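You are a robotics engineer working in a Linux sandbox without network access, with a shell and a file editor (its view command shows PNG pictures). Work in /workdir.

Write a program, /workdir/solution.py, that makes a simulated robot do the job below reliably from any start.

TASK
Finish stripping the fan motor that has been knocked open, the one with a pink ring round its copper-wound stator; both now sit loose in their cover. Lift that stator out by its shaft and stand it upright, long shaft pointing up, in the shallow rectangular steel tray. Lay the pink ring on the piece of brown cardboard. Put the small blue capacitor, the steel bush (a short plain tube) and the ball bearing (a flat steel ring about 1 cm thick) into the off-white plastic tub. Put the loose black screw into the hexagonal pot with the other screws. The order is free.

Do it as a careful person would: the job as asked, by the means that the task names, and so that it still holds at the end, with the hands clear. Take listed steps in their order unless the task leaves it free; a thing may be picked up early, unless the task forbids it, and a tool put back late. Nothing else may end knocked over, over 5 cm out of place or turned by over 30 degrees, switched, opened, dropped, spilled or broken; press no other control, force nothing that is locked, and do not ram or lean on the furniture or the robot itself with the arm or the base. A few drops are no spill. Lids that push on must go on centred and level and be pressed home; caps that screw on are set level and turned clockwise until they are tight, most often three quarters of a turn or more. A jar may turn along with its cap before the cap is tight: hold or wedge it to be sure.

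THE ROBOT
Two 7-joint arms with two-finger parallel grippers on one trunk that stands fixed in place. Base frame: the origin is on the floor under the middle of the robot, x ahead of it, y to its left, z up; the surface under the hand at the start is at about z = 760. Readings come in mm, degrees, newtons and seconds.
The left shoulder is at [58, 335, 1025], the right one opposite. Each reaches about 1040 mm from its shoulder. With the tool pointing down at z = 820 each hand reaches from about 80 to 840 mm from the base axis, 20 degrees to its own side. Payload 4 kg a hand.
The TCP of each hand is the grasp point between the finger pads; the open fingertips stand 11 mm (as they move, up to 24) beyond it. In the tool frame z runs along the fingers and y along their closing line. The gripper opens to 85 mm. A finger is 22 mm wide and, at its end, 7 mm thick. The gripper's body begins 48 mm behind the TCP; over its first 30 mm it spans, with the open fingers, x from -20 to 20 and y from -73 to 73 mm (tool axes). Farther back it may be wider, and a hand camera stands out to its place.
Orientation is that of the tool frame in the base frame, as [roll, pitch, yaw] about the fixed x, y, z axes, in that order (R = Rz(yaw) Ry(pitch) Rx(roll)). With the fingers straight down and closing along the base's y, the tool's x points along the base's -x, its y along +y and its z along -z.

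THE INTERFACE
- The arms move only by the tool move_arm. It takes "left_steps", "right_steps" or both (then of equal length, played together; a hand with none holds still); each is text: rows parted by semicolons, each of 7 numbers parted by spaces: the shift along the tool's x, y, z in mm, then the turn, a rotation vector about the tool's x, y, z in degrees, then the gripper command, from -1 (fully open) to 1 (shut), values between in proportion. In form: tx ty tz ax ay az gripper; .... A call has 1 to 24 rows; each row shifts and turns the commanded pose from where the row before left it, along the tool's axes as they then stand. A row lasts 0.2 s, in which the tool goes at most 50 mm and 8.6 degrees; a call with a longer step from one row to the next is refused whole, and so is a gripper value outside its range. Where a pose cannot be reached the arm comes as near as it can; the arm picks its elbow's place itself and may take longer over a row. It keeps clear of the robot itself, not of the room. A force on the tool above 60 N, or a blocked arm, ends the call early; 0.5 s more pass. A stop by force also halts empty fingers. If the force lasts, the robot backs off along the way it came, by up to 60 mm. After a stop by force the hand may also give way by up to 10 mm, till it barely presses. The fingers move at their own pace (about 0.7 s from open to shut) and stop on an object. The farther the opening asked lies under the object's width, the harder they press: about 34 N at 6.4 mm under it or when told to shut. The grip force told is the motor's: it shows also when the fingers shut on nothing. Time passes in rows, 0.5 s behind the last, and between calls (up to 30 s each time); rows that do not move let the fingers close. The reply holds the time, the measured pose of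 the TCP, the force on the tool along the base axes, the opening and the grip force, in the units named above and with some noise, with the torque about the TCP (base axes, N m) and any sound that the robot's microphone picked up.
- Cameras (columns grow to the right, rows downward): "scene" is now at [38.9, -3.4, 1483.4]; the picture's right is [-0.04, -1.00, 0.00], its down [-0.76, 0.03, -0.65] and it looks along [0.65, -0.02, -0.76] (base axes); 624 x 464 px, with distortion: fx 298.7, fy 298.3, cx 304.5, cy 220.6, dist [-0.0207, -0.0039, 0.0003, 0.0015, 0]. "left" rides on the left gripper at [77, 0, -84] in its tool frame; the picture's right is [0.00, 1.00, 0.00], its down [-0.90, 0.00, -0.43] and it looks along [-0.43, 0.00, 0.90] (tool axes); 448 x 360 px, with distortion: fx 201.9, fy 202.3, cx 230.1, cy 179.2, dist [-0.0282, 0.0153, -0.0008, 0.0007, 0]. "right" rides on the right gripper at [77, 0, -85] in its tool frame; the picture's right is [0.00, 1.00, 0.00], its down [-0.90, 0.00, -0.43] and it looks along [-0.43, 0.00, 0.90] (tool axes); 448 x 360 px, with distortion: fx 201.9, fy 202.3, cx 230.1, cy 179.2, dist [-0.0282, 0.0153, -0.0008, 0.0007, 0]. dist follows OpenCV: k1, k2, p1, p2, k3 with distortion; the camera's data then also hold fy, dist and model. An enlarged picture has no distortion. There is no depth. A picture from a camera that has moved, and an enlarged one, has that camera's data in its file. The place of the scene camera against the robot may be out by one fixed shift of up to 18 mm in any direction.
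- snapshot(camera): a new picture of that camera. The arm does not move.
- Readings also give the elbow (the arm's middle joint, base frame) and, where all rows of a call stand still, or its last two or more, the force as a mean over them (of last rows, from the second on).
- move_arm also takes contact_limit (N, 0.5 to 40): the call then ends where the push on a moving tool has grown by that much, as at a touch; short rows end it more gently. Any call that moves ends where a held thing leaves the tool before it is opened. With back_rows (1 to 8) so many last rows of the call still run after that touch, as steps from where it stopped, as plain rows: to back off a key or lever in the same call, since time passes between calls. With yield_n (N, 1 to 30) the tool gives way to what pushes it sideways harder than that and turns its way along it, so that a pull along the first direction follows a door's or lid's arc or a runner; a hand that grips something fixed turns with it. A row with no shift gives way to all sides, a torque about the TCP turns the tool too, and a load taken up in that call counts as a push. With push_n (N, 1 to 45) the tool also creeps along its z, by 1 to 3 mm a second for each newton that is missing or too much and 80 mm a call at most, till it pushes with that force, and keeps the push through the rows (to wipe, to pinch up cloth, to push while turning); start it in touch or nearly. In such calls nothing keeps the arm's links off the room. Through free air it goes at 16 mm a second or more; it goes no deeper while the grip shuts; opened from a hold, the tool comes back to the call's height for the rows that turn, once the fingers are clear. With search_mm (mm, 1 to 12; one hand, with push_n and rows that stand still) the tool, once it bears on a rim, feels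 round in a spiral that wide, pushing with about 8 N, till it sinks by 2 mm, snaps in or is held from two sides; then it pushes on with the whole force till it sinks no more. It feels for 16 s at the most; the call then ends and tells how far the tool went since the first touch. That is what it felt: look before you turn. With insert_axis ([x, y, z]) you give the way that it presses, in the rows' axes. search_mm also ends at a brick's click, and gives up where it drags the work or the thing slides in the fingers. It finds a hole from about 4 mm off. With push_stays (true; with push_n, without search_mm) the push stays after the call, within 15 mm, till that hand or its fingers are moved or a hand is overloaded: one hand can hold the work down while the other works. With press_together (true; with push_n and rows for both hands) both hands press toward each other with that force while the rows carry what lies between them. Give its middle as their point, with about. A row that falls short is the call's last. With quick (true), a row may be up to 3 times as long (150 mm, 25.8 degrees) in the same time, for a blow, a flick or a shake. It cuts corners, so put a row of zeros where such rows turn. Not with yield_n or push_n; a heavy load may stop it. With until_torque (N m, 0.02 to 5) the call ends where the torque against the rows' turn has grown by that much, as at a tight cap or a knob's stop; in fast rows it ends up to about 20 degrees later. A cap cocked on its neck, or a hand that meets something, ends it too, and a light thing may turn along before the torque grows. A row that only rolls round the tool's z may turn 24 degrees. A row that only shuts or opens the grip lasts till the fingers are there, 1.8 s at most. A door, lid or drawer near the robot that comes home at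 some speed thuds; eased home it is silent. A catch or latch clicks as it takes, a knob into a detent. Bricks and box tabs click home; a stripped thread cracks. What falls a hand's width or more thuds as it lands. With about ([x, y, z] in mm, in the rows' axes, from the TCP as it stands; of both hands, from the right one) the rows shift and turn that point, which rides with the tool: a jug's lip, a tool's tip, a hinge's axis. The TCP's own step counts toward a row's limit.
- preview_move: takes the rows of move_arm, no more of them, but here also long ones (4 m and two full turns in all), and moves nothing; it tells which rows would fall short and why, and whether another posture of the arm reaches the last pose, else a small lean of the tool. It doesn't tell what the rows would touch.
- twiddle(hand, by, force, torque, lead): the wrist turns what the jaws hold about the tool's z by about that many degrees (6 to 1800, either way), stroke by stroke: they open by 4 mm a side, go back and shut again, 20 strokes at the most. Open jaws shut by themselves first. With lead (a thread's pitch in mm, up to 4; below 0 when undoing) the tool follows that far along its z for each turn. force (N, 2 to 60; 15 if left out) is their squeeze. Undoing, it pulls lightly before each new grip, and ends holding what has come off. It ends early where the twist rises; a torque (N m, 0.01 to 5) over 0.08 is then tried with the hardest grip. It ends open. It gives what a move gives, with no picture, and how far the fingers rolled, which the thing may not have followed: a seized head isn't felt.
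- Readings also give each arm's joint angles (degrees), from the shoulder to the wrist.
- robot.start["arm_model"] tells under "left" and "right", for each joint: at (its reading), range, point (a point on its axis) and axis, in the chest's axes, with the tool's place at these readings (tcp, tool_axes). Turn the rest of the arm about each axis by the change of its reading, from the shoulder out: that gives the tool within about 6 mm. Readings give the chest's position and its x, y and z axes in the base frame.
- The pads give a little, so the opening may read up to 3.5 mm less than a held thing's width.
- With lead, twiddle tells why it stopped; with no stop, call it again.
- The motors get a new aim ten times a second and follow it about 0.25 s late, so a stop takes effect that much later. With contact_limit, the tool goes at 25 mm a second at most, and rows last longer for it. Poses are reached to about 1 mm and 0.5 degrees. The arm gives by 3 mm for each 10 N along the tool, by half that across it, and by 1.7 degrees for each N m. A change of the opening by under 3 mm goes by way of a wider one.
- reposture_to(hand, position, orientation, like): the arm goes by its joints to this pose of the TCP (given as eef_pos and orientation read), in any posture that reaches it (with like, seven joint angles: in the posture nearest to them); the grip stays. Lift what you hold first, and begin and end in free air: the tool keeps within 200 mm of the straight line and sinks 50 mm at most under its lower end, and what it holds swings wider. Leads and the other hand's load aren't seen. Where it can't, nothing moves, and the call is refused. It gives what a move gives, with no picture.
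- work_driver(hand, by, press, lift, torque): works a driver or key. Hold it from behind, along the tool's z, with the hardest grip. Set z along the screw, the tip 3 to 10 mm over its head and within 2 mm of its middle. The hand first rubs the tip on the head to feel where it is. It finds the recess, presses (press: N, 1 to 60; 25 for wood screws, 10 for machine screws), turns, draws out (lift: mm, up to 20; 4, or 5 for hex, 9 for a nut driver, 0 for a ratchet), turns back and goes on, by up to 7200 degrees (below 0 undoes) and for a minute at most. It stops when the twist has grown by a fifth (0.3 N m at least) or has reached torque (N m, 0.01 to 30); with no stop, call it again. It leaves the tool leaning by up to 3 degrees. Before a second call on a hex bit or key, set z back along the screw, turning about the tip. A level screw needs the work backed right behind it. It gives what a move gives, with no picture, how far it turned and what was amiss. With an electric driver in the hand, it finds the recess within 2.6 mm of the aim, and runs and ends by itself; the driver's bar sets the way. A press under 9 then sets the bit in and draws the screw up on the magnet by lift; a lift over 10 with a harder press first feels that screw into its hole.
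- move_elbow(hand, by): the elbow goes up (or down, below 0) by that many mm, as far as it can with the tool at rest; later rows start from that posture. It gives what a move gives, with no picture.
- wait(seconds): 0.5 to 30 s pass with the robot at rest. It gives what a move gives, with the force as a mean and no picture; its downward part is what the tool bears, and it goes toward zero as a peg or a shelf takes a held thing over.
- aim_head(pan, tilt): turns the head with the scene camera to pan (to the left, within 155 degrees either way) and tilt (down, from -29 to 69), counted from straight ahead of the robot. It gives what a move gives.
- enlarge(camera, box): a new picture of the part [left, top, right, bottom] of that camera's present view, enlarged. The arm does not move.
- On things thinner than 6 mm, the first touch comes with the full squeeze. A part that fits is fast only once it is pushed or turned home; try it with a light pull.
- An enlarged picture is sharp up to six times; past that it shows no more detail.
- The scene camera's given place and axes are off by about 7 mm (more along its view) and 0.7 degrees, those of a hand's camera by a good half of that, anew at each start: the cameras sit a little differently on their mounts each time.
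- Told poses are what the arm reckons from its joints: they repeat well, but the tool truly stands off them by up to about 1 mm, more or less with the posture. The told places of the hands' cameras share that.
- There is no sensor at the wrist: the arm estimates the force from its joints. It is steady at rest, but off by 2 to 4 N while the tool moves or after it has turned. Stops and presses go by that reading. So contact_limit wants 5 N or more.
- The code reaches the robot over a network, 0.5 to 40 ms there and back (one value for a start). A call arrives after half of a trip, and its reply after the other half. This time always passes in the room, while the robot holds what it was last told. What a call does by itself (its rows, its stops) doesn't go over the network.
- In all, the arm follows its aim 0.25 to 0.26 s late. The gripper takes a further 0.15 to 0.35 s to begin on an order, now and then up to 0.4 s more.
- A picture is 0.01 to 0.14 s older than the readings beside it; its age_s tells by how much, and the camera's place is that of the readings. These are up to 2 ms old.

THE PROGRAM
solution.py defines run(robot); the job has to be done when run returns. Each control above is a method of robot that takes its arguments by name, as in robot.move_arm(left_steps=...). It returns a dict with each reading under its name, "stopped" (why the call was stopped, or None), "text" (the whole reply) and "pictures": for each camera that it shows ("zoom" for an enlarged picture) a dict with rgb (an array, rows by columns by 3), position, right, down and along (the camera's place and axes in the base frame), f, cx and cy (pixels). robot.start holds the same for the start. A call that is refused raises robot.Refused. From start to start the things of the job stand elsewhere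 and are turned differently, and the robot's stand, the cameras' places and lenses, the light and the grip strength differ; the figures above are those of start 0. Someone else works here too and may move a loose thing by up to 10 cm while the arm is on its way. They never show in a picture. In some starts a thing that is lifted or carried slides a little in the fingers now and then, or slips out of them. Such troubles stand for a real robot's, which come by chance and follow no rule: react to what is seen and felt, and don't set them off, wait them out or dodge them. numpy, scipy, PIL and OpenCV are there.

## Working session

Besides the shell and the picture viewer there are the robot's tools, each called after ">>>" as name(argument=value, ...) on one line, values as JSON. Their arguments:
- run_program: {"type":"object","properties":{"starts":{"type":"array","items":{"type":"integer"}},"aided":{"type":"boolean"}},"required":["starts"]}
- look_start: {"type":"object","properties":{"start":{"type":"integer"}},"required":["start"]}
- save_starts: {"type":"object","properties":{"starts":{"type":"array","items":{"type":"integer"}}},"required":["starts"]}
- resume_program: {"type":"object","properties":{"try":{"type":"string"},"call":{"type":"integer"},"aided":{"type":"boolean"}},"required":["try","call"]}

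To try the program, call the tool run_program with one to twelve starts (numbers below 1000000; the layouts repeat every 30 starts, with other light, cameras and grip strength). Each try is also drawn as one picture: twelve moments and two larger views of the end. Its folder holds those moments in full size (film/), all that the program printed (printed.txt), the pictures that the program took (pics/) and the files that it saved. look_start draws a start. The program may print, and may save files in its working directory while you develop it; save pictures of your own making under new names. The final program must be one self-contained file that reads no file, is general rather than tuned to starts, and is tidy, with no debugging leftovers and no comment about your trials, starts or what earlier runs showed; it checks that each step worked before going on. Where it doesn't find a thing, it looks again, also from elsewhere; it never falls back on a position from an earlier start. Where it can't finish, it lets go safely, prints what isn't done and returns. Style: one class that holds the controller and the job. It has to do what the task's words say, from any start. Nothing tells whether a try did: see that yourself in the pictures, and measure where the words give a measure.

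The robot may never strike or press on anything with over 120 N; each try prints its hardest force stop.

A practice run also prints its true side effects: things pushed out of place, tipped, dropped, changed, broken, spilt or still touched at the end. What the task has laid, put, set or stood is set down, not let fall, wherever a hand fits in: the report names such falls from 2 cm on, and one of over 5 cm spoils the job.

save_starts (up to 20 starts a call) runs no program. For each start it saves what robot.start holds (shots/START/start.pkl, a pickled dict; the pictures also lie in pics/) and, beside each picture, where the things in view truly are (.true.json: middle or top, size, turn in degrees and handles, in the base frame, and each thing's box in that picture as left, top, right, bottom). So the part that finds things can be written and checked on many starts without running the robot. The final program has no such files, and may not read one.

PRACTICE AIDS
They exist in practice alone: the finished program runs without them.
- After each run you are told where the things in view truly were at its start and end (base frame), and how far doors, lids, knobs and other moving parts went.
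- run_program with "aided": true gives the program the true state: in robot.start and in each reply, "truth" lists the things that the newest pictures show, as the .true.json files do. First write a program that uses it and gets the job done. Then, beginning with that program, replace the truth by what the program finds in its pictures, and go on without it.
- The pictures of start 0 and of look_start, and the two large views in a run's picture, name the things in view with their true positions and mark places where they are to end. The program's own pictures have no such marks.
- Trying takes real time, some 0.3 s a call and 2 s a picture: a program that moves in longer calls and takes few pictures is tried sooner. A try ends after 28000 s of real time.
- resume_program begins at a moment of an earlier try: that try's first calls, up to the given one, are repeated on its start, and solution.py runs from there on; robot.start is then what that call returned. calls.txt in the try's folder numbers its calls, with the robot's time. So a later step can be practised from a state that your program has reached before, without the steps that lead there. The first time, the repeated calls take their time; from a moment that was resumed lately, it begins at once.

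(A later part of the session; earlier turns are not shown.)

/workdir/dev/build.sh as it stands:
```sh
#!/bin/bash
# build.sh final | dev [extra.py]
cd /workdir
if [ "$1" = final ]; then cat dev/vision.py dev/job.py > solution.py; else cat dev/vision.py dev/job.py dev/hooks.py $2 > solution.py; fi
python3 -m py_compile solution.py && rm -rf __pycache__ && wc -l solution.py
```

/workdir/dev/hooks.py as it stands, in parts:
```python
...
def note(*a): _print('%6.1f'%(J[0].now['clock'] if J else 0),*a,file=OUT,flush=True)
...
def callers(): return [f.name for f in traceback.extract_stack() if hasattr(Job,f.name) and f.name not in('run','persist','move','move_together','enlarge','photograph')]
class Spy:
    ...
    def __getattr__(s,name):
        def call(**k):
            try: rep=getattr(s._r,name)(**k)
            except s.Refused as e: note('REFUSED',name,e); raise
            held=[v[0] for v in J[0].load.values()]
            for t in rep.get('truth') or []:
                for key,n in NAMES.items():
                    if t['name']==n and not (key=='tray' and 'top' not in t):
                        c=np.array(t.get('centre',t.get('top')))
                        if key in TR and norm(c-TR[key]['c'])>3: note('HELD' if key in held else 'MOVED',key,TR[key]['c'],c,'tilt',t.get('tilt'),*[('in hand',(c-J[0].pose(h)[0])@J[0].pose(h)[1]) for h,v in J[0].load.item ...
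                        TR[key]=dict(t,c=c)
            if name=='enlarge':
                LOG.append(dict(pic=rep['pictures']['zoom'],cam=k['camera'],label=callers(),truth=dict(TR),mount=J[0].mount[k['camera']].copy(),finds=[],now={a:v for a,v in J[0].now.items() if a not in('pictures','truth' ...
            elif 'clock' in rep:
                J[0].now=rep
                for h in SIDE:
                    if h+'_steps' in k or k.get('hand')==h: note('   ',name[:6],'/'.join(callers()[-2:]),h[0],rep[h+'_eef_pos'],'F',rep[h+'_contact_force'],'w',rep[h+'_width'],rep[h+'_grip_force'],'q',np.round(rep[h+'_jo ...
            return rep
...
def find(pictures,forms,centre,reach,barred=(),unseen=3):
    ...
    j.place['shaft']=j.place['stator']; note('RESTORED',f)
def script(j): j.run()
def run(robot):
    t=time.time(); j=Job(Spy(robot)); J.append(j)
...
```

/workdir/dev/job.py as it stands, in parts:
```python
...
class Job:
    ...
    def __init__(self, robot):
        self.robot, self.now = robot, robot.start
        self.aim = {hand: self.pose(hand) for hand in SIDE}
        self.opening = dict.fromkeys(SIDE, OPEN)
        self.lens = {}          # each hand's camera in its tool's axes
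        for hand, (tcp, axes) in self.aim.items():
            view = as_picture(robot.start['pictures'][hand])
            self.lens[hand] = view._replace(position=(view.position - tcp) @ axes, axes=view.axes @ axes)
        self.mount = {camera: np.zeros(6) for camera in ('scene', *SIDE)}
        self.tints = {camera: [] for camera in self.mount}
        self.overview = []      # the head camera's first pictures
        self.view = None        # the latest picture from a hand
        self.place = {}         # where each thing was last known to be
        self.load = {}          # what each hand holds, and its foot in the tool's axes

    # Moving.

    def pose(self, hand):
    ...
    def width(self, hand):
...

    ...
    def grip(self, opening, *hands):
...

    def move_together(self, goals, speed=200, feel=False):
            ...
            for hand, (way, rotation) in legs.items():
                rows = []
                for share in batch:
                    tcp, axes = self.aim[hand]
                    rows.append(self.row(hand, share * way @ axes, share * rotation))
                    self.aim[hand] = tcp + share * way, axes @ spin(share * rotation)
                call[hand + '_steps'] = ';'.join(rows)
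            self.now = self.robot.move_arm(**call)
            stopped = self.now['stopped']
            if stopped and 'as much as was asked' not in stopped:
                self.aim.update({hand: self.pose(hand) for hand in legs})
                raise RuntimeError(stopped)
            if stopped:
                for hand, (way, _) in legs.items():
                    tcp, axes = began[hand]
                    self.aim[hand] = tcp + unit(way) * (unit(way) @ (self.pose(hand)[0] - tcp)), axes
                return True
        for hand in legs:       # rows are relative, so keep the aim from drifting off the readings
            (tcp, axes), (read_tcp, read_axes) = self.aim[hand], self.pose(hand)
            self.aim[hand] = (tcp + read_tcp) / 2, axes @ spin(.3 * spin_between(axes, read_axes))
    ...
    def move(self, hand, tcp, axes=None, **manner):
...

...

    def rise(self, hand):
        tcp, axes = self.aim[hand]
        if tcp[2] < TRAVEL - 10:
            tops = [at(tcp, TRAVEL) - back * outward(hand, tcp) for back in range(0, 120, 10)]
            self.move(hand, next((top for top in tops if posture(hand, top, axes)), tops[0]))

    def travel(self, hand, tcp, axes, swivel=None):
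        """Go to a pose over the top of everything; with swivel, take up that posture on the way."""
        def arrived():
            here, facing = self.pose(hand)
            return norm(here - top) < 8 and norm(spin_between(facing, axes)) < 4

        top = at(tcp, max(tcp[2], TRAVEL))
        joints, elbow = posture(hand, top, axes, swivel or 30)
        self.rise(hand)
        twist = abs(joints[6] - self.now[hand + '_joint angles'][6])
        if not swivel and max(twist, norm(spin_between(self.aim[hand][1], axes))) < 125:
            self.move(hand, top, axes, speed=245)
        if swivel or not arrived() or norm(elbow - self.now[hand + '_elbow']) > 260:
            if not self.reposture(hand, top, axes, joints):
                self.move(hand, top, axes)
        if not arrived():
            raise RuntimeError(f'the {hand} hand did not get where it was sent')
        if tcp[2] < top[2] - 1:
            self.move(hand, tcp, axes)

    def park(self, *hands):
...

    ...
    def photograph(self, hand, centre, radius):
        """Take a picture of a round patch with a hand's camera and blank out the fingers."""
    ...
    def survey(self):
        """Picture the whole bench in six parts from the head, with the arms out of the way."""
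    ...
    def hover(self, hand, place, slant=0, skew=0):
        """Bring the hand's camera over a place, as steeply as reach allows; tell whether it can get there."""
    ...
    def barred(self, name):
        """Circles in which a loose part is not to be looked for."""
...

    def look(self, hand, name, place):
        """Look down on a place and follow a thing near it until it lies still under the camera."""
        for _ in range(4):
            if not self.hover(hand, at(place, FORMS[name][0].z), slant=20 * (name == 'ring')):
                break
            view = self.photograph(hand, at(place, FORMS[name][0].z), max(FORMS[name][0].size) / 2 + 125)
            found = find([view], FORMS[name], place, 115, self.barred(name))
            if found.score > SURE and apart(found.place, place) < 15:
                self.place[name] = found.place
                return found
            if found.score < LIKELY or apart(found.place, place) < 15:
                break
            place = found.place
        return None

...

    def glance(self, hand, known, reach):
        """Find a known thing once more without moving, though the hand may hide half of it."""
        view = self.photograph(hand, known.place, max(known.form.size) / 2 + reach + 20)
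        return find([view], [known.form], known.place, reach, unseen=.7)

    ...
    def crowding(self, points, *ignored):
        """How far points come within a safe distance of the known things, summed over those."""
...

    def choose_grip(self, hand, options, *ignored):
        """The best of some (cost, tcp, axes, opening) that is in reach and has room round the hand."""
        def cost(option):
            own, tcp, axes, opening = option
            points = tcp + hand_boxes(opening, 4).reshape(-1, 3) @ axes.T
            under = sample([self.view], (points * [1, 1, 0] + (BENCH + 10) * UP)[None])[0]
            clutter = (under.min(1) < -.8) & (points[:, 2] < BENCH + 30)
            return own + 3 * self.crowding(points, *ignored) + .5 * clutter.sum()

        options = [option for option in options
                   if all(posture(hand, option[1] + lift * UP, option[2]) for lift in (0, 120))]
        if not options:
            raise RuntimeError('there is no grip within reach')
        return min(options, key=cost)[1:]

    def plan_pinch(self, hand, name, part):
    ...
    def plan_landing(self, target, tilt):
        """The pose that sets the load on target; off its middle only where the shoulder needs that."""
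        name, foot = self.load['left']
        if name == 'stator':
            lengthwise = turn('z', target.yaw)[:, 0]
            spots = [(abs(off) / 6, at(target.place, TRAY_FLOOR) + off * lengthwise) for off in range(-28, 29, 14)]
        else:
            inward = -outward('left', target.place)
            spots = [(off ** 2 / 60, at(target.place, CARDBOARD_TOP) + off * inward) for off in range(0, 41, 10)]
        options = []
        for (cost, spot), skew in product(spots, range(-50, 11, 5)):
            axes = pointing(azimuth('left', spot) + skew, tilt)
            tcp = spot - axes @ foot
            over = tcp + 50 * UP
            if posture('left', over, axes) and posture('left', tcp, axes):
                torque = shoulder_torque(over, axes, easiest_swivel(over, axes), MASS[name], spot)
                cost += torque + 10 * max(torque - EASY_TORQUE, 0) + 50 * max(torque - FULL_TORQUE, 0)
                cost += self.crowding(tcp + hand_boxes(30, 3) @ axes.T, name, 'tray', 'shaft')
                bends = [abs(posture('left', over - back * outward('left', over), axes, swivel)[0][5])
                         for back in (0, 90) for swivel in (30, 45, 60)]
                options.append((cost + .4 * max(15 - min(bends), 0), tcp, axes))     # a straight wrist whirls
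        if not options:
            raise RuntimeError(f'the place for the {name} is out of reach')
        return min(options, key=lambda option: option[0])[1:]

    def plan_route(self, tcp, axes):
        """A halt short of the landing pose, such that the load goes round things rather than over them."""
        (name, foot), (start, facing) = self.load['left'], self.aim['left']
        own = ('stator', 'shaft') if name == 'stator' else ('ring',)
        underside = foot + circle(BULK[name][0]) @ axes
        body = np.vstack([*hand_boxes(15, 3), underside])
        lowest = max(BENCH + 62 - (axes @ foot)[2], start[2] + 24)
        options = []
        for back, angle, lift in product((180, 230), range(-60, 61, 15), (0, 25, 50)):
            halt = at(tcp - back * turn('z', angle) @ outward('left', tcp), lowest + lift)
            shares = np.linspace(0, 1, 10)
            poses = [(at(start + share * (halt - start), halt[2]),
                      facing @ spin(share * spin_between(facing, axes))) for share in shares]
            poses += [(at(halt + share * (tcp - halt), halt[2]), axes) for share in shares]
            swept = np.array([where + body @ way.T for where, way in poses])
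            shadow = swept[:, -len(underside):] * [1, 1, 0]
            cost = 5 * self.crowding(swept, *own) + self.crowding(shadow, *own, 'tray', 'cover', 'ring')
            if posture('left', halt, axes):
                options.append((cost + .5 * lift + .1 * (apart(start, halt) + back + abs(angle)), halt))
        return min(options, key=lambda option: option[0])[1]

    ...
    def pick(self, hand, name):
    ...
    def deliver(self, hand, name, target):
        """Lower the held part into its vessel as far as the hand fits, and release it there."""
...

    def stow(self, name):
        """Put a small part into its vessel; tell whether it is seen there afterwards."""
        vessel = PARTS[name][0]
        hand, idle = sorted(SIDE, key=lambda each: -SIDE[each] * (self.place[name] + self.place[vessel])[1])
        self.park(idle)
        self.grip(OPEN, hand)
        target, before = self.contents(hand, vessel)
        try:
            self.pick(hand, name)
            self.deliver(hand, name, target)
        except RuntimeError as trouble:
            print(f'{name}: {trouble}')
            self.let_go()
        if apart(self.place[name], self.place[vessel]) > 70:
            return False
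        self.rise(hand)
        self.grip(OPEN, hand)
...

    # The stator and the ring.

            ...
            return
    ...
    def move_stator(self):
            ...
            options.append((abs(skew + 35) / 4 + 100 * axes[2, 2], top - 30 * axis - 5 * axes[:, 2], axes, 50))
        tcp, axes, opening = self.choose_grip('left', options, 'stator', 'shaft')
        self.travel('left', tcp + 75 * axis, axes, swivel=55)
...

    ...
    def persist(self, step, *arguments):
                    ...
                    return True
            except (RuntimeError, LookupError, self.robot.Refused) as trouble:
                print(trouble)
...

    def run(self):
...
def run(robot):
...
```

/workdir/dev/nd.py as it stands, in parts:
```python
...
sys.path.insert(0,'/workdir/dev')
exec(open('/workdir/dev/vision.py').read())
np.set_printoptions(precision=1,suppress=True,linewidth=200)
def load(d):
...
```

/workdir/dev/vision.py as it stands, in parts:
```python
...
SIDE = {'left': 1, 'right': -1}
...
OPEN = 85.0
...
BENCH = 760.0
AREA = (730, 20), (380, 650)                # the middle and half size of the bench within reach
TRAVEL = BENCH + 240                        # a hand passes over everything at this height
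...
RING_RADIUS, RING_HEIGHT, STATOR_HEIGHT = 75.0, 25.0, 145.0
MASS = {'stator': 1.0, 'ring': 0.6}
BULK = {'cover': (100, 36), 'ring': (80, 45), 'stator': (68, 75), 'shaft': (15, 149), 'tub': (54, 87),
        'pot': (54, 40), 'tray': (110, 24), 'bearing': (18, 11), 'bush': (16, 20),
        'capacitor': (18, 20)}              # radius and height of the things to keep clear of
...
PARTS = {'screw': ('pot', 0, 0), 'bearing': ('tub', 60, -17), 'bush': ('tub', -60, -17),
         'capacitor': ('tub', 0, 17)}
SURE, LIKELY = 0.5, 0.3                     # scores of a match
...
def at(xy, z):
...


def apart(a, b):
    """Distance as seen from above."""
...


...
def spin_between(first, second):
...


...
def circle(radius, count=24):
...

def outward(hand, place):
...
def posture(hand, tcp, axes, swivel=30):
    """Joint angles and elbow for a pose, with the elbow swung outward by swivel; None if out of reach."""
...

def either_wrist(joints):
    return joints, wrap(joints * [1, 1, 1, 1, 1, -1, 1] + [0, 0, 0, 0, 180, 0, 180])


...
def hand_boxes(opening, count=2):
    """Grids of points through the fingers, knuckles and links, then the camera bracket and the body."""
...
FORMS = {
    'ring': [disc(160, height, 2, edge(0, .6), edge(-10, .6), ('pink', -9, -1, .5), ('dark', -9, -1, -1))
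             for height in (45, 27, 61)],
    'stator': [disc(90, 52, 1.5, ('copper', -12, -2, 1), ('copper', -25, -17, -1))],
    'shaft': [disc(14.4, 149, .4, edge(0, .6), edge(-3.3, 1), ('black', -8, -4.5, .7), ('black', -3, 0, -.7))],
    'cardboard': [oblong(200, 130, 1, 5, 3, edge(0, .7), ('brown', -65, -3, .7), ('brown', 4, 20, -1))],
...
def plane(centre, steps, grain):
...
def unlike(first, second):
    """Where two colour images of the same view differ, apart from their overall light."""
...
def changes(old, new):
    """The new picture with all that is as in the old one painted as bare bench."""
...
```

```bash
cd /workdir; cp dev/job.py tmp/job_v1.py; cp dev/vision.py tmp/vision_v1.py; cat > dev/ed.py <<'EOF'
class Ed:
    def __init__(e,p): e.p=p; e.s=open(p).read()
    def __call__(e,a,b,n=1):
        assert e.s.count(a)==n,(a,e.s.count(a)); e.s=e.s.replace(a,b); open(e.p,'w').write(e.s)
    def between(e,a,b,new):
        i=e.s.index(a); k=e.s.index(b,i+1); e.s=e.s[:i]+new+e.s[k:]; open(e.p,'w').write(e.s)
job=Ed('/workdir/dev/job.py'); vis=Ed('/workdir/dev/vision.py'); hooks=Ed('/workdir/dev/hooks.py')
EOF
python3 - <<'EOF'
exec(open('/workdir/dev/ed.py').read())
job("""        self.load = {}          # what each hand holds, and its foot in the tool's axes
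""","""        self.load = {}          # what each hand holds, and its foot in the tool's axes
        self.without = {}       # how each small part's vessel looked without it
        self.tried = []         # the grips chosen so far
""")
job("""            stopped = self.now['stopped']
            if stopped and""","""            stopped = self.now['stopped']
            if any(self.width(hand) < 2 for hand in self.load):
                stopped = 'the load has left the fingers'
            if stopped and""")
job.between("    def rise(self, hand):","    def travel(","""    def rise(self, hand):
        tcp, axes = self.aim[hand]
        if tcp[2] < TRAVEL - 10:
            self.move(hand, above(hand, tcp, axes))

""")
job("        top = at(tcp, max(tcp[2], TRAVEL))\n","        top = above(hand, tcp, axes)\n")
vis("def either_wrist(joints):",'''def above(hand, tcp, axes):
    """The point at travelling height over a pose, drawn in toward the shoulder as far as reach demands."""
    for back in range(0, 200, 10):
        top = at(tcp, max(tcp[2], TRAVEL)) - back * outward(hand, tcp)
        if posture(hand, top, axes):
            return top
    raise RuntimeError(f'the {hand} hand cannot reach there')


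def either_wrist(joints):''')
job.between("    def look(self","    def glance(",'''    def look(self, hand, name, place, enough):
        """Look down on a place and follow a thing near it until it lies still under the camera."""
        for _ in range(4):
            if not self.hover(hand, at(place, FORMS[name][0].z), slant=20 * (name == 'ring')):
                break
            view = self.photograph(hand, at(place, FORMS[name][0].z), max(FORMS[name][0].size) / 2 + 125)
            found = find([view], FORMS[name], place, 115, self.barred(name))
            if found.score > enough and apart(found.place, place) < 15:
                self.place[name] = found.place
                return found
            if found.score < LIKELY or apart(found.place, place) < 15:
                break
            place = found.place
        return None

    def hints(self, name):
        """Where to look, and the score that will do: the last known place, what has changed, all round."""
        last = self.place[name]
        yield last, SURE
        pictures = self.survey()
        news = [changes(*pair) for pair in zip(self.overview, pictures)]
        for views, enough in ((news, LIKELY), (pictures, SURE)):
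            found = find(views, FORMS[name], *AREA, self.barred(name))
            if found.score > LIKELY:
                yield found.place, enough
        grid = plane(at(AREA[0], BENCH) - [110, 0, 0], (1, 3), 170).reshape(-1, 3)
        for place in sorted(grid, key=lambda each: apart(each, last)):
            yield place, SURE

    def locate(self, hand, name):
        for place, enough in self.hints(name):
            found = SIDE[hand] * place[1] > -250 and self.look(hand, name, place, enough)
            if found:
                return found
        raise LookupError(f'the {name} is nowhere to be seen')

''')
job('''that is in reach and has room round the hand."""''','''that is in reach, has room and has not failed before."""''')
job("""            return own + 3 * self.crowding(points, *ignored) + .5 * clutter.sum()
""","""            repeats = sum(norm(tcp - where) < 8 and norm(spin_between(axes, way)) < 20 for where, way in self.tried)
            return own + 3 * self.crowding(points, *ignored) + .5 * clutter.sum() + 4 * repeats ** 2
""")
job("""        return min(options, key=cost)[1:]
""","""        _, tcp, axes, opening = min(options, key=cost)
        self.tried.append((tcp, axes))
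        return tcp, axes, opening
""")
job.between("    def stow(self","    # The stator and",'''    def stow(self, name):
        """Tell whether a small part has come to lie in its vessel; if not, take it there."""
        vessel = PARTS[name][0]
        hand, idle = ('left', 'right') if vessel == 'tub' else ('right', 'left')
        self.park(idle)
        self.grip(OPEN, hand)
        target, contents = self.contents(hand, vessel)
        change = unlike(self.without.setdefault(name, contents), contents)
        if apart(self.place[name], target.place) < 70 and change.sum() > 200:
            self.place[name] = target.place
            return True
        self.pick(hand, name)
        self.deliver(hand, name, target)
        return False

''')
job("""                cost += self.crowding(tcp + hand_boxes(30, 3) @ axes.T, name, 'tray', 'shaft')""","""                cost += self.crowding(tcp + hand_boxes(30, 3) @ axes.T, *PIECES[name], 'tray')""")
job("""        own = ('stator', 'shaft') if name == 'stator' else ('ring',)
        underside = foot + circle(BULK[name][0]) @ axes""","""        own, underside = PIECES[name], foot + circle(BULK[name][0]) @ axes""")
job("""options, 'stator', 'shaft')""","""options, *PIECES['stator'])""")
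vis("""MASS = {'stator': 1.0, 'ring': 0.6}
""","""MASS = {'stator': 1.0, 'ring': 0.6}
PIECES = {'stator': ('stator', 'shaft'), 'ring': ('ring',)}
""")
job("except (RuntimeError, LookupError, self.robot.Refused) as trouble","except (RuntimeError, ValueError, LookupError, self.robot.Refused) as trouble")
hooks("""            try: rep=getattr(s._r,name)(**k)
""","""            if name=='move_arm': tamper(k)
            try: rep=getattr(s._r,name)(**k)
""")
hooks("def script(j): j.run()\n","def tamper(k): pass\ndef script(j): j.run()\n")
EOF
cat > dev/x_inject.py <<'EOF'
# practice only: let things go at chosen moments
PLAN={}; CNT={}
def tamper(k):
    j=J[0]
    if not PLAN:
        r=np.random.default_rng(int(abs(j.robot.start['left_eef_pos'][0]*10+j.robot.start['right_eef_pos'][1]*1000)))
        for n in r.choice(list(PARTS),2,replace=False): PLAN[n]=('deliver',int(r.choice([1,2,2])),r.uniform(.1,.7))
        PLAN['stator']=('carry',int(r.choice([1,2,2])),r.uniform(0,.5)); PLAN['ring']=('carry',int(r.choice([1,2])),r.uniform(0,.5)); note('PLAN',PLAN)
    for h,(n,_) in j.load.items():
        if n in PLAN and h+'_steps' in k and PLAN[n][0] in callers():
            CNT[n]=CNT.get(n,0)+1
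            if CNT[n]==PLAN[n][1]:
                rows=k[h+'_steps'].split(';'); i=int(PLAN[n][2]*len(rows)); g='%.3f'%(1-2*(j.width(h)+9)/85)
                rows=rows[:i]+[' '.join(x.split()[:6]+[g]) for x in (rows[i:]+['0 0 0 0 0 0 0']*4)[:4]]+['0 0 0 0 0 0 '+g]*2+['0 0 0 0 0 0 1']*5
                k[h+'_steps']=';'.join(rows[:24]); note('INJECT',n,i)
EOF
dev/build.sh dev dev/x_inject.py; grep -h UNLIKE runs/01[23]_*/trace.txt | awk '{print $3}' | sort -n | head -20 | tr '\n' ' '
```

```text
1093 solution.py
731 776 810 897 931 957 966 991 1048 1065 1067 1084 1089 1111 1118 1124 1158 1167 1263 1311 
```

>>> run_program(starts=[14,15,16,18,19,32], aided=true)

```text
start 14: the program ran to its end; ended at 507 s after 289 calls; force stops 0; side effects: none; picture: runs/016_start14/film.png
truly, at the start (base frame, mm): burnt fan stator middle [450.0, 30.0, 837.0], turned -90.0 degrees; parts tray top [888.0, 422.0, 764.0], turned -160.0 degrees; old fan rotor ring middle [450.0, 30.0, 792.0], turned -90.0 degrees; cardboard piece middle [838.0, 139.0, 762.0], turned 100.0 degrees; old capacitor middle [678.0, 383.0, 770.0], turned -51.0 degrees; plastic tub middle [474.0, 356.0, 803.0], turned 176.0 degrees; steel bush middle [479.0, 254.0, 770.0], turned -165.0 degrees; ball bearing middle [645.0, 268.0, 765.0], turned 27.0 degrees; thick cover screw middle [469.0, -288.0, 765.0], turned -110.0 degrees; hexagonal pot middle [607.0, 35.0, 780.0], turned -84.0 degrees; long screwdriver middle [502.0, -112.0, 773.0], turned 41.0 degrees; rewound fan bottom cover middle [450.0, 30.0, 778.0], turned -90.0 degrees; long-nose pliers handle middle [493.0, -182.0, 764.0], turned to 24.0 degrees (shut 0.0, open 24.0); claw hammer middle [476.0, -237.0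, 784.0], turned -162.0 degrees; long-nose pliers middle [529.0, -188.0, 764.0], turned 68.0 degrees; bunch of burnt copper wire middle [546.0, -353.0, 879.0], turned 90.0 degrees
truly, at the end (base frame, mm): burnt fan stator middle [887.0, 420.0, 836.0], turned -24.0 degrees; parts tray top [888.0, 422.0, 764.0], turned -160.0 degrees; old fan rotor ring middle [842.0, 133.0, 777.0], turned -11.0 degrees; cardboard piece middle [838.0, 139.0, 762.0], turned 100.0 degrees; old capacitor middle [495.0, 348.0, 781.0], turned -5.0 degrees; plastic tub middle [476.0, 354.0, 803.0], turned 177.0 degrees; steel bush middle [469.0, 373.0, 774.0], turned -123.0 degrees; ball bearing middle [472.0, 335.0, 769.0], turned 83.0 degrees; hexagonal pot middle [607.0, 35.0, 780.0], turned -84.0 degrees; winding wire spool middle [486.0, -541.0, 787.0], turned -90.0 degrees; rewound fan stator middle [490.0, 670.0, 837.0], turned -90.0 degrees; bunch of burnt copper wire middle [546.0, -391.0, 879.0], turned 180.0 degrees; burnt fan bottom cover middle [490.0, 670.0, 778.0], turned -70.0 degrees; bunch of burnt copper wire middle [584.0, -391.0, 879.0], turned -90.0 degrees; bunch of burnt copper wire middle [546.0, -353.0, 879.0], turned 90.0 degrees; winder crank middle [563.0, -374.0, 867.0], turned to 0.0 degrees (shut 0.0, open 360.0)
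truly, parts that move: long-nose pliers handle turns from 0 (shut) to 24 (open) degrees: 24 at the start, 24 to 24 on the way, 24 at the end; combination pliers handle turns from 0 (shut) to 32 (open) degrees: 0 at the start, 0 to 0 on the way, 0 at the end; winder crank turns from 0 (shut) to 360 (open) degrees: 0 at the start, 0 to 0 on the way, 0 at the end
101 the load has left the fingers
189 the load has left the fingers
285 the load has left the fingers
439 the load has left the fingers
507 Done.
real 840

start 15: the program ran to its end; ended at 749 s after 455 calls; force stops 0; side effects: parts tray was pushed out of place; rewound was pushed out of place; picture: runs/016_start15/film.png
truly, at the start (base frame, mm): burnt fan stator middle [450.0, 30.0, 837.0], turned -90.0 degrees; parts tray top [882.0, 472.0, 764.0], turned 126.0 degrees; old fan rotor ring middle [450.0, 30.0, 792.0], turned -90.0 degrees; cardboard piece middle [884.0, 159.0, 762.0], turned 172.0 degrees; old capacitor middle [618.0, 325.0, 770.0], turned -21.0 degrees; plastic tub middle [469.0, 295.0, 803.0], turned -90.0 degrees; steel bush middle [466.0, 202.0, 770.0], turned 18.0 degrees; ball bearing middle [521.0, 169.0, 765.0], turned 177.0 degrees; thick cover screw middle [469.0, -288.0, 765.0], turned -110.0 degrees; hexagonal pot middle [607.0, 35.0, 780.0], turned -84.0 degrees; long screwdriver middle [502.0, -112.0, 773.0], turned 41.0 degrees; rewound fan bottom cover middle [450.0, 30.0, 778.0], turned -90.0 degrees; long-nose pliers handle middle [493.0, -182.0, 764.0], turned to 24.0 degrees (shut 0.0, open 24.0); claw hammer middle [476.0, -237.0, 784.0], turned -162.0 degrees; long-nose pliers middle [529.0, -188.0, 764.0], turned 68.0 degrees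; bunch of burnt copper wire middle [546.0, -353.0, 879.0], turned 90.0 degrees
truly, at the end (base frame, mm): burnt fan stator middle [995.0, 549.0, 840.0], turned 19.0 degrees; parts tray top [1018.0, 532.0, 764.0], turned 119.0 degrees; old fan rotor ring middle [857.0, 467.0, 792.0], turned -27.0 degrees; cardboard piece middle [884.0, 159.0, 762.0], turned 172.0 degrees; old capacitor middle [482.0, 279.0, 774.0], turned 6.0 degrees; plastic tub middle [468.0, 295.0, 803.0], turned -87.0 degrees; steel bush middle [485.0, 313.0, 779.0], turned 8.0 degrees; ball bearing middle [448.0, 305.0, 769.0], turned -155.0 degrees; hexagonal pot middle [645.0, 39.0, 780.0], turned -108.0 degrees; winding wire spool middle [486.0, -541.0, 787.0], turned -90.0 degrees; bunch of burnt copper wire middle [546.0, -391.0, 879.0], turned 180.0 degrees; rewound fan stator middle [490.0, 670.0, 837.0], turned -90.0 degrees; steel pin middle [422.0, -511.0, 762.0], turned 60.0 degrees; burnt fan bottom cover middle [490.0, 670.0, 778.0], turned -70.0 degrees; bunch of burnt copper wire middle [584.0, -391.0, 879.0], turned -90.0 degrees; bunch of burnt copper wire middle [546.0, -353.0, 879.0], turned 90.0 degrees
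truly, parts that move: long-nose pliers handle turns from 0 (shut) to 24 (open) degrees: 24 at the start, 24 to 24 on the way, 24 at the end; combination pliers handle turns from 0 (shut) to 32 (open) degrees: 0 at the start, 0 to 0 on the way, 0 at the end; winder crank turns from 0 (shut) to 360 (open) degrees: 0 at the start, 0 to 0 on the way, 0 at the end
136 the load has left the fingers
162 the load has left the fingers
187 the bush is no longer where it was
209 the bush is no longer where it was
231 the bush is no longer where it was
254 the bush is no longer where it was
432 stopped in row 8 (left hand): the arm was blocked; the commanded pose is no
467 the stator is no longer where it was
492 the stator is no longer where it was
523 the stator is no longer where it was
564 the stator is no longer where it was
597 the stator is no longer where it was
626 the fingers met something beside the ring
645 the fingers met something beside the ring
665 the fingers met something beside the ring
683 the fingers met something beside the ring
703 the fingers met something beside the ring
722 the fingers met something beside the ring
744 the fingers met something beside the ring
749 Not done: ring onto the cardboard, stator into the tray.
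real 1195

start 16: the program ran to its end; ended at 599 s after 364 calls; force stops 0; side effects: none; picture: runs/016_start16/film.png
truly, at the start (base frame, mm): burnt fan stator middle [450.0, -20.0, 837.0], turned -90.0 degrees; parts tray top [858.0, 427.0, 764.0], turned -46.0 degrees; old fan rotor ring middle [450.0, -20.0, 792.0], turned -90.0 degrees; cardboard piece middle [814.0, 64.0, 762.0], turned 3.0 degrees; old capacitor middle [674.0, 272.0, 770.0], turned 83.0 degrees; plastic tub middle [423.0, 351.0, 803.0], turned 86.0 degrees; steel bush middle [590.0, 215.0, 770.0], turned -69.0 degrees; ball bearing middle [489.0, 200.0, 765.0], turned -144.0 degrees; thick cover screw middle [469.0, -338.0, 765.0], turned -110.0 degrees; hexagonal pot middle [607.0, -15.0, 780.0], turned -84.0 degrees; rewound fan bottom cover middle [450.0, -20.0, 778.0], turned -90.0 degrees; long screwdriver middle [502.0, -162.0, 773.0], turned 41.0 degrees; long-nose pliers handle middle [493.0, -232.0, 764.0], turned to 24.0 degrees (shut 0.0, open 24.0); claw hammer middle [476.0, -287.0, 784.0], turned -162.0 degrees; short screwdriver middle [625.0, -102.0, 770.0], turned 52.0 degrees; long-nose pliers middle [529.0, -238.0, 764.0], turned 68.0 degrees
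truly, at the end (base frame, mm): burnt fan stator middle [865.0, 426.0, 837.0], turned -106.0 degrees; parts tray top [858.0, 427.0, 764.0], turned -46.0 degrees; old fan rotor ring middle [816.0, 60.0, 777.0], turned -93.0 degrees; cardboard piece middle [814.0, 64.0, 762.0], turned 3.0 degrees; old capacitor middle [440.0, 342.0, 780.0], turned 2.0 degrees; plastic tub middle [423.0, 349.0, 803.0], turned 85.0 degrees; steel bush middle [414.0, 365.0, 779.0], turned -119.0 degrees; ball bearing middle [411.0, 332.0, 769.0], turned -46.0 degrees; thick cover screw middle [477.0, -211.0, 763.0], turned -164.0 degrees; hexagonal pot middle [607.0, -15.0, 780.0], turned -84.0 degrees; bunch of burnt copper wire middle [546.0, -441.0, 879.0], turned 180.0 degrees; bunch of burnt copper wire middle [546.0, -403.0, 879.0], turned 90.0 degrees; rewound fan stator middle [490.0, 620.0, 837.0], turned -90.0 degrees; winding wire spool middle [486.0, -591.0, 787.0], turned -90.0 degrees; bunch of burnt copper wire middle [584.0, -441.0, 879.0], turned -90.0 degrees; winder crank middle [563.0, -424.0, 867.0], turned to 0.0 degrees (shut 0.0, open 360.0)
truly, parts that move: long-nose pliers handle turns from 0 (shut) to 24 (open) degrees: 24 at the start, 24 to 24 on the way, 24 at the end; winder crank turns from 0 (shut) to 360 (open) degrees: 0 at the start, 0 to 0 on the way, 0 at the end; combination pliers handle turns from 0 (shut) to 32 (open) degrees: 0 at the start, 0 to 0 on the way, 0 at the end
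91 the screw is no longer where it was
117 the load has left the fingers
135 the fingers met something beside the screw
150 the fingers met something beside the screw
165 the fingers met something beside the screw
180 the fingers met something beside the screw
196 the fingers met something beside the screw
295 the load has left the fingers
310 the capacitor is no longer where it was
323 the capacitor is no longer where it was
385 the load has left the fingers
533 the load has left the fingers
598 Not done: screw into the pot.
real 904

start 18: the program ran to its end; ended at 542 s after 306 calls; force stops 0; side effects: none; picture: runs/016_start18/film.png
truly, at the start (base frame, mm): burnt fan stator middle [450.0, -20.0, 837.0], turned -90.0 degrees; parts tray top [868.0, 407.0, 764.0], turned 94.0 degrees; old fan rotor ring middle [450.0, -20.0, 792.0], turned -90.0 degrees; cardboard piece middle [860.0, 84.0, 762.0], turned 108.0 degrees; old capacitor middle [477.0, 130.0, 770.0], turned -153.0 degrees; plastic tub middle [427.0, 287.0, 803.0], turned 20.0 degrees; steel bush middle [387.0, 134.0, 770.0], turned -149.0 degrees; ball bearing middle [581.0, 192.0, 765.0], turned -148.0 degrees; thick cover screw middle [469.0, -338.0, 765.0], turned -110.0 degrees; hexagonal pot middle [607.0, -15.0, 780.0], turned -84.0 degrees; long screwdriver middle [502.0, -162.0, 773.0], turned 41.0 degrees; rewound fan bottom cover middle [450.0, -20.0, 778.0], turned -90.0 degrees; slot insulating paper middle [600.0, 362.0, 760.0], its own corners [[555.0, 377.0, 760.0], [595.0, 314.0, 760.0], [646.0, 347.0, 760.0], [605.0, 410.0, 760.0]], 100% lying open; long-nose pliers handle middle [493.0, -232.0, 764.0], turned to 24.0 degrees (shut 0.0, open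 24.0); bunch of burnt copper wire middle [546.0, -403.0, 879.0], turned 90.0 degrees; claw hammer middle [476.0, -287.0, 784.0], turned -162.0 degrees
truly, at the end (base frame, mm): burnt fan stator middle [872.0, 404.0, 837.0], turned -102.0 degrees; parts tray top [868.0, 407.0, 764.0], turned 94.0 degrees; old fan rotor ring middle [861.0, 84.0, 777.0], turned -20.0 degrees; cardboard piece middle [861.0, 84.0, 762.0], turned 108.0 degrees; old capacitor middle [452.0, 289.0, 780.0], turned -164.0 degrees; plastic tub middle [431.0, 293.0, 803.0], turned 23.0 degrees; steel bush middle [424.0, 310.0, 779.0], turned -142.0 degrees; ball bearing middle [424.0, 278.0, 769.0], turned -63.0 degrees; hexagonal pot middle [607.0, -15.0, 780.0], turned -84.0 degrees; bunch of burnt copper wire middle [546.0, -441.0, 879.0], turned 180.0 degrees; rewound fan stator middle [490.0, 620.0, 837.0], turned -90.0 degrees; bunch of burnt copper wire middle [546.0, -403.0, 879.0], turned 90.0 degrees; bunch of burnt copper wire middle [584.0, -441.0, 879.0], turned -90.0 degrees; winding wire spool middle [486.0, -591.0, 787.0], turned -90.0 degrees; winder crank middle [563.0, -424.0, 867.0], turned to 0.0 degrees (shut 0.0, open 360.0); burnt fan bottom cover middle [490.0, 620.0, 778.0], turned -70.0 degrees
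truly, parts that move: long-nose pliers handle turns from 0 (shut) to 24 (open) degrees: 24 at the start, 24 to 24 on the way, 24 at the end; winder crank turns from 0 (shut) to 360 (open) degrees: 0 at the start, 0 to 0 on the way, 0 at the end; combination pliers handle turns from 0 (shut) to 32 (open) degrees: 0 at the start, 0 to 0 on the way, 0 at the end
141 the load has left the fingers
198 the load has left the fingers
320 the load has left the fingers
472 the load has left the fingers
542 Done.
real 978

start 19: the program ran to its end; ended at 564 s after 316 calls; force stops 0; side effects: none; picture: runs/016_start19/film.png
truly, at the start (base frame, mm): burnt fan stator middle [450.0, 30.0, 837.0], turned -90.0 degrees; parts tray top [853.0, 422.0, 764.0], turned -109.0 degrees; old fan rotor ring middle [450.0, 30.0, 792.0], turned -90.0 degrees; cardboard piece middle [825.0, 190.0, 762.0], turned -174.0 degrees; old capacitor middle [721.0, 77.0, 770.0], turned -93.0 degrees; plastic tub middle [418.0, 420.0, 803.0], turned 4.0 degrees; steel bush middle [457.0, 195.0, 770.0], turned -7.0 degrees; ball bearing middle [549.0, 281.0, 765.0], turned 4.0 degrees; thick cover screw middle [469.0, -288.0, 765.0], turned -110.0 degrees; hexagonal pot middle [607.0, 35.0, 780.0], turned -84.0 degrees; long screwdriver middle [502.0, -112.0, 773.0], turned 41.0 degrees; bunch of burnt copper wire middle [546.0, -353.0, 879.0], turned 90.0 degrees; rewound fan bottom cover middle [450.0, 30.0, 778.0], turned -90.0 degrees; long-nose pliers handle middle [493.0, -182.0, 764.0], turned to 24.0 degrees (shut 0.0, open 24.0); claw hammer middle [476.0, -237.0, 784.0], turned -162.0 degrees; bunch of burnt copper wire middle [584.0, -353.0, 879.0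], turned 0.0 degrees
truly, at the end (base frame, mm): burnt fan stator middle [852.0, 422.0, 836.0], turned -93.0 degrees; parts tray top [853.0, 422.0, 764.0], turned -109.0 degrees; old fan rotor ring middle [829.0, 184.0, 777.0], turned -83.0 degrees; cardboard piece middle [825.0, 190.0, 762.0], turned -174.0 degrees; old capacitor middle [443.0, 419.0, 783.0], turned 63.0 degrees; plastic tub middle [418.0, 417.0, 803.0], turned 4.0 degrees; steel bush middle [404.0, 428.0, 774.0], turned -154.0 degrees; ball bearing middle [406.0, 396.0, 769.0], turned 152.0 degrees; hexagonal pot middle [607.0, 35.0, 780.0], turned -84.0 degrees; winding wire spool middle [486.0, -541.0, 787.0], turned -90.0 degrees; bunch of burnt copper wire middle [546.0, -391.0, 879.0], turned 180.0 degrees; rewound fan stator middle [490.0, 670.0, 837.0], turned -90.0 degrees; steel pin middle [422.0, -511.0, 762.0], turned 60.0 degrees; burnt fan bottom cover middle [490.0, 670.0, 778.0], turned -70.0 degrees; bunch of burnt copper wire middle [584.0, -391.0, 879.0], turned -90.0 degrees; bunch of burnt copper wire middle [546.0, -353.0, 879.0], turned 90.0 degrees
truly, parts that move: long-nose pliers handle turns from 0 (shut) to 24 (open) degrees: 24 at the start, 24 to 24 on the way, 24 at the end; combination pliers handle turns from 0 (shut) to 32 (open) degrees: 0 at the start, 0 to 0 on the way, 0 at the end; winder crank turns from 0 (shut) to 360 (open) degrees: 0 at the start, 0 to 0 on the way, 0 at the end
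130 the load has left the fingers
185 the load has left the fingers
293 the load has left the fingers
504 the ring droops in the fingers
564 Done.
real 895

start 32: the program ran to its end; ended at 662 s after 410 calls; force stops 0; side effects: none; picture: runs/016_start32/film.png
truly, at the start (base frame, mm): burnt fan stator middle [450.0, 30.0, 837.0], turned -90.0 degrees; parts tray top [848.0, 443.0, 764.0], turned 157.0 degrees; old fan rotor ring middle [450.0, 30.0, 792.0], turned -90.0 degrees; cardboard piece middle [850.0, 150.0, 762.0], turned -98.0 degrees; old capacitor middle [595.0, 217.0, 770.0], turned -41.0 degrees; plastic tub middle [455.0, 292.0, 803.0], turned -101.0 degrees; steel bush middle [391.0, 440.0, 770.0], turned 92.0 degrees; ball bearing middle [670.0, 382.0, 765.0], turned -156.0 degrees; thick cover screw middle [469.0, -288.0, 765.0], turned -110.0 degrees; hexagonal pot middle [607.0, 35.0, 780.0], turned -84.0 degrees; rewound fan bottom cover middle [450.0, 30.0, 778.0], turned -90.0 degrees; long screwdriver middle [502.0, -112.0, 773.0], turned 41.0 degrees; slot insulating paper middle [600.0, 412.0, 760.0], its own corners [[554.0, 427.0, 760.0], [595.0, 364.0, 760.0], [646.0, 397.0, 760.0], [605.0, 460.0, 760.0]], 100% lying open; long-nose pliers handle middle [493.0, -182.0, 764.0], turned to 24.0 degrees (shut 0.0, open 24.0); leather wallet middle [572.0, 512.0, 774.0], turned -104.0 degrees; claw hammer middle [476.0, -237.0, 784.0], turned -162.0 degrees
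truly, at the end (base frame, mm): burnt fan stator middle [847.0, 444.0, 836.0], turned -18.0 degrees; parts tray top [848.0, 443.0, 764.0], turned 157.0 degrees; old fan rotor ring middle [854.0, 145.0, 777.0], turned -166.0 degrees; cardboard piece middle [850.0, 150.0, 762.0], turned -98.0 degrees; old capacitor middle [469.0, 314.0, 774.0], turned -33.0 degrees; plastic tub middle [455.0, 292.0, 803.0], turned -101.0 degrees; steel bush middle [441.0, 502.0, 11.0], turned 119.0 degrees; ball bearing middle [446.0, 282.0, 769.0], turned -108.0 degrees; hexagonal pot middle [607.0, 35.0, 780.0], turned -84.0 degrees; winding wire spool middle [486.0, -541.0, 787.0], turned -90.0 degrees; rewound fan stator middle [490.0, 670.0, 837.0], turned -90.0 degrees; bunch of burnt copper wire middle [546.0, -391.0, 879.0], turned -180.0 degrees; steel pin middle [423.0, -511.0, 762.0], turned 60.0 degrees; burnt fan bottom cover middle [490.0, 670.0, 778.0], turned -70.0 degrees; bunch of burnt copper wire middle [584.0, -391.0, 879.0], turned -90.0 degrees; bunch of burnt copper wire middle [546.0, -353.0, 879.0], turned 90.0 degrees
truly, parts that move: long-nose pliers handle turns from 0 (shut) to 24 (open) degrees: 24 at the start, 24 to 24 on the way, 24 at the end; winder crank turns from 0 (shut) to 360 (open) degrees: 0 at the start, 0 to 0 on the way, 0 at the end; combination pliers handle turns from 0 (shut) to 32 (open) degrees: 0 at the start, 0 to 0 on the way, 0 at the end; turn counter turns from 0 (shut) to 360 (open) degrees: 0 at the start, 0 to 0 on the way, 0 at the end; tare key slides from 0 (shut) to 2 (open) mm: -0 at the start, -0 to -0 on the way, -0 at the end
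97 the load has left the fingers
132 the screw is no longer where it was
223 the screw is nowhere to be seen
244 the load has left the fingers
265 the load has left the fingers
319 the load has left the fingers
399 the bush is nowhere to be seen
462 the load has left the fingers
594 the load has left the fingers
662 Not done: screw into the pot, bush into the tub.
real 967
```

```bash
cd /workdir; awk '$1>340 && $1<440' runs/016_start15/trace.txt | grep -vE 'hover|rise|park|tray look' | cut -c1-125 | head -48
```

```text
 341.7     repost travel/reposture l [449.9, 33.7, 1000.4] F [2.3, 2.0, -1.2] w 85.2 0.0 q [-44  55 -77 130  49  -9  18] Ez 1
 343.0     move_a move_stator/travel l [450.2, 33.8, 955.3] F [2.8, 2.4, -0.4] w 85.2 0.1 q [-39  57 -66 132  49 -18  23] Ez 
 343.0 FIND shaft glance #97 score 0.85 [449.9  27.8 909. ] yaw -7 (14.4, 14.4) off 2.2 err [-0.1 -2.2]
 344.2     move_a move_stator/grip l [450.2, 33.9, 955.4] F [3.0, 2.1, -0.1] w 50.4 0.1 q [-39  57 -66 132  49 -18  23] Ez 12
 347.7     move_a move_stator l [449.9, 33.7, 880.5] F [-1.0, 1.0, -1.3] w 50.4 0.1 q [-32  65 -53 132  50 -28  33] Ez 1208 
 349.2     move_a close_on/grip l [449.7, 33.4, 880.7] F [-2.6, 0.4, -0.6] w 14.4 38.1 q [-32  65 -53 132  50 -28  33] Ez 120
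 349.2 PLAN_LANDING (array([879. , 471. , 880.7]), array([180. , -68. ,  -5.3])) 0.2s
 349.2 PLAN_ROUTE [715.6 395.6 938.7] 0.1s
 349.2 INJECT stator 2
 353.1     move_a move_stator/carry l [450.4, 33.7, 917.2] F [-0.4, 0.2, 0.1] w 14.4 37.9 q [-35  60 -58 133  49 -24  29] Ez 
 353.1 HELD stator [452.  31. 837.] [717. 391. 847.] tilt 3 ('in hand', array([-164. , -362.3, -213.4]))
 353.1 MOVED ring [450.  30. 792.] [715. 387. 792.] tilt 0
 353.1 MOVED capacitor [486. 264. 774.] [482. 279. 774.] tilt 18
 353.1 MOVED tub [473. 281. 803.] [468. 295. 803.] tilt 0
 353.1 MOVED bush [492. 298. 779.] [485. 313. 779.] tilt 90
 353.1 MOVED bearing [455. 293. 769.] [448. 305. 769.] tilt 0
 353.1 MOVED screw [604.  35. 789.] [635.  39. 789.] tilt 16
 353.1 MOVED pot [607.  35. 780.] [645.  39. 780.] tilt 0
 353.1 MOVED cover [450.  30. 778.] [714. 385. 778.] tilt 0
 357.6     move_a move_stator/carry l [716.3, 394.7, 927.8] F [-2.3, -2.9, -10.6] w 14.4 37.3 q [-40  49 -38 118   7 -43  27]
 357.6 FIND tray glance #98 score 0.72 [883.9 469.7 784. ] yaw 125 (213, 143) off 1.7 err [ 1.9 -2.3]
 357.6 HELD stator [717. 391. 847.] [787. 453. 852.] tilt 6 ('in hand', array([-46. , -64.6,  88.6]))
 357.6 MOVED tray [882. 472. 764.] [937. 508. 764.] tilt None
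 357.6 MOVED ring [715. 387. 792.] [780. 450. 792.] tilt 0
 357.6 MOVED cover [714. 385. 778.] [779. 447. 778.] tilt 0
 360.2     move_a move_stator/carry l [790.7, 455.4, 932.8] F [-4.2, -0.9, -11.5] w 14.4 37.9 q [-43  54 -39 101  15 -28  24]
 362.4     repost ease_shoulder/reposture l [790.5, 455.6, 935.4] F [-0.7, -2.1, -11.1] w 14.4 37.7 q [-51  62 -55 101  -4 -2
 364.1     repost ease_shoulder/reposture l [789.9, 455.8, 934.8] F [-0.3, -1.3, -10.2] w 14.4 37.7 q [-55  68 -65 101 -16 -2
 365.9     repost ease_shoulder/reposture l [790.0, 455.6, 934.9] F [-1.4, -1.5, -11.2] w 14.4 37.6 q [-57  76 -76 100 -27 -3
 365.9 HELD stator [787. 453. 854.] [870. 469. 849.] tilt 10 ('in hand', array([-50.5, -20.5, 104.8]))
 365.9 MOVED tray [937. 508. 764.] [1014.  530.  764.] tilt None
 365.9 MOVED ring [780. 450. 792.] [860. 467. 792.] tilt 0
 365.9 MOVED cover [779. 447. 778.] [858. 465. 778.] tilt 0
 368.0     move_a move_stator/carry l [878.5, 469.9, 929.5] F [-4.6, -1.8, -11.4] w 14.4 37.7 q [-48  76 -69  81 -35 -21  99]
 368.0 HELD stator [870. 469. 849.] [870. 468. 841.] tilt 10 ('in hand', array([-85.1,   2.8,  25.8]))
 369.4     move_a move_stator/carry l [878.7, 469.9, 921.4] F [-6.2, -1.8, -0.6] w 14.4 38.2 q [-48  78 -70  81 -32 -22  98] 
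 370.9     move_a move_stator/carry l [878.8, 470.4, 921.6] F [-3.3, -0.6, -7.6] w 14.4 38.1 q [-48  77 -69  81 -32 -22  97] 
 370.9 MOVED stator [870. 469. 841.] [859. 466. 837.] tilt 0
 372.9     move_a carry/grip l [877.6, 470.8, 921.7] F [-0.6, 0.0, -0.2] w 32.0 0.1 q [-48  77 -70  81 -31 -22  97] Ez 1123 
 374.8     move_a carry/shift l [814.6, 477.6, 947.9] F [0.1, -0.5, -0.7] w 32.0 0.1 q [-56  73 -73  94 -31 -26  95] Ez 1153 
 376.3     move_a carry/shift l [716.2, 460.0, 977.6] F [0.7, -0.3, -0.5] w 32.0 0.0 q [-66  69 -79 113 -30 -35  90] Ez 1183 
 377.9     move_a move_stator/grip l [716.1, 460.4, 977.8] F [0.1, -0.5, -0.2] w 85.2 0.0 q [-66  69 -79 113 -30 -35  90] Ez 
 394.5     repost travel/reposture l [379.6, 580.2, 1100.2] F [-1.7, -0.6, -0.5] w 85.2 0.0 q [-77  21 -57  81  17  88   1] E
 394.5 UNLIKE 42960 0.0s
 394.5 UNLIKE 7500 0.0s
 394.5 UNLIKE 23447 0.0s
 394.5 UNLIKE 76685 0.0s
 394.5 UNLIKE 6 0.0s
```

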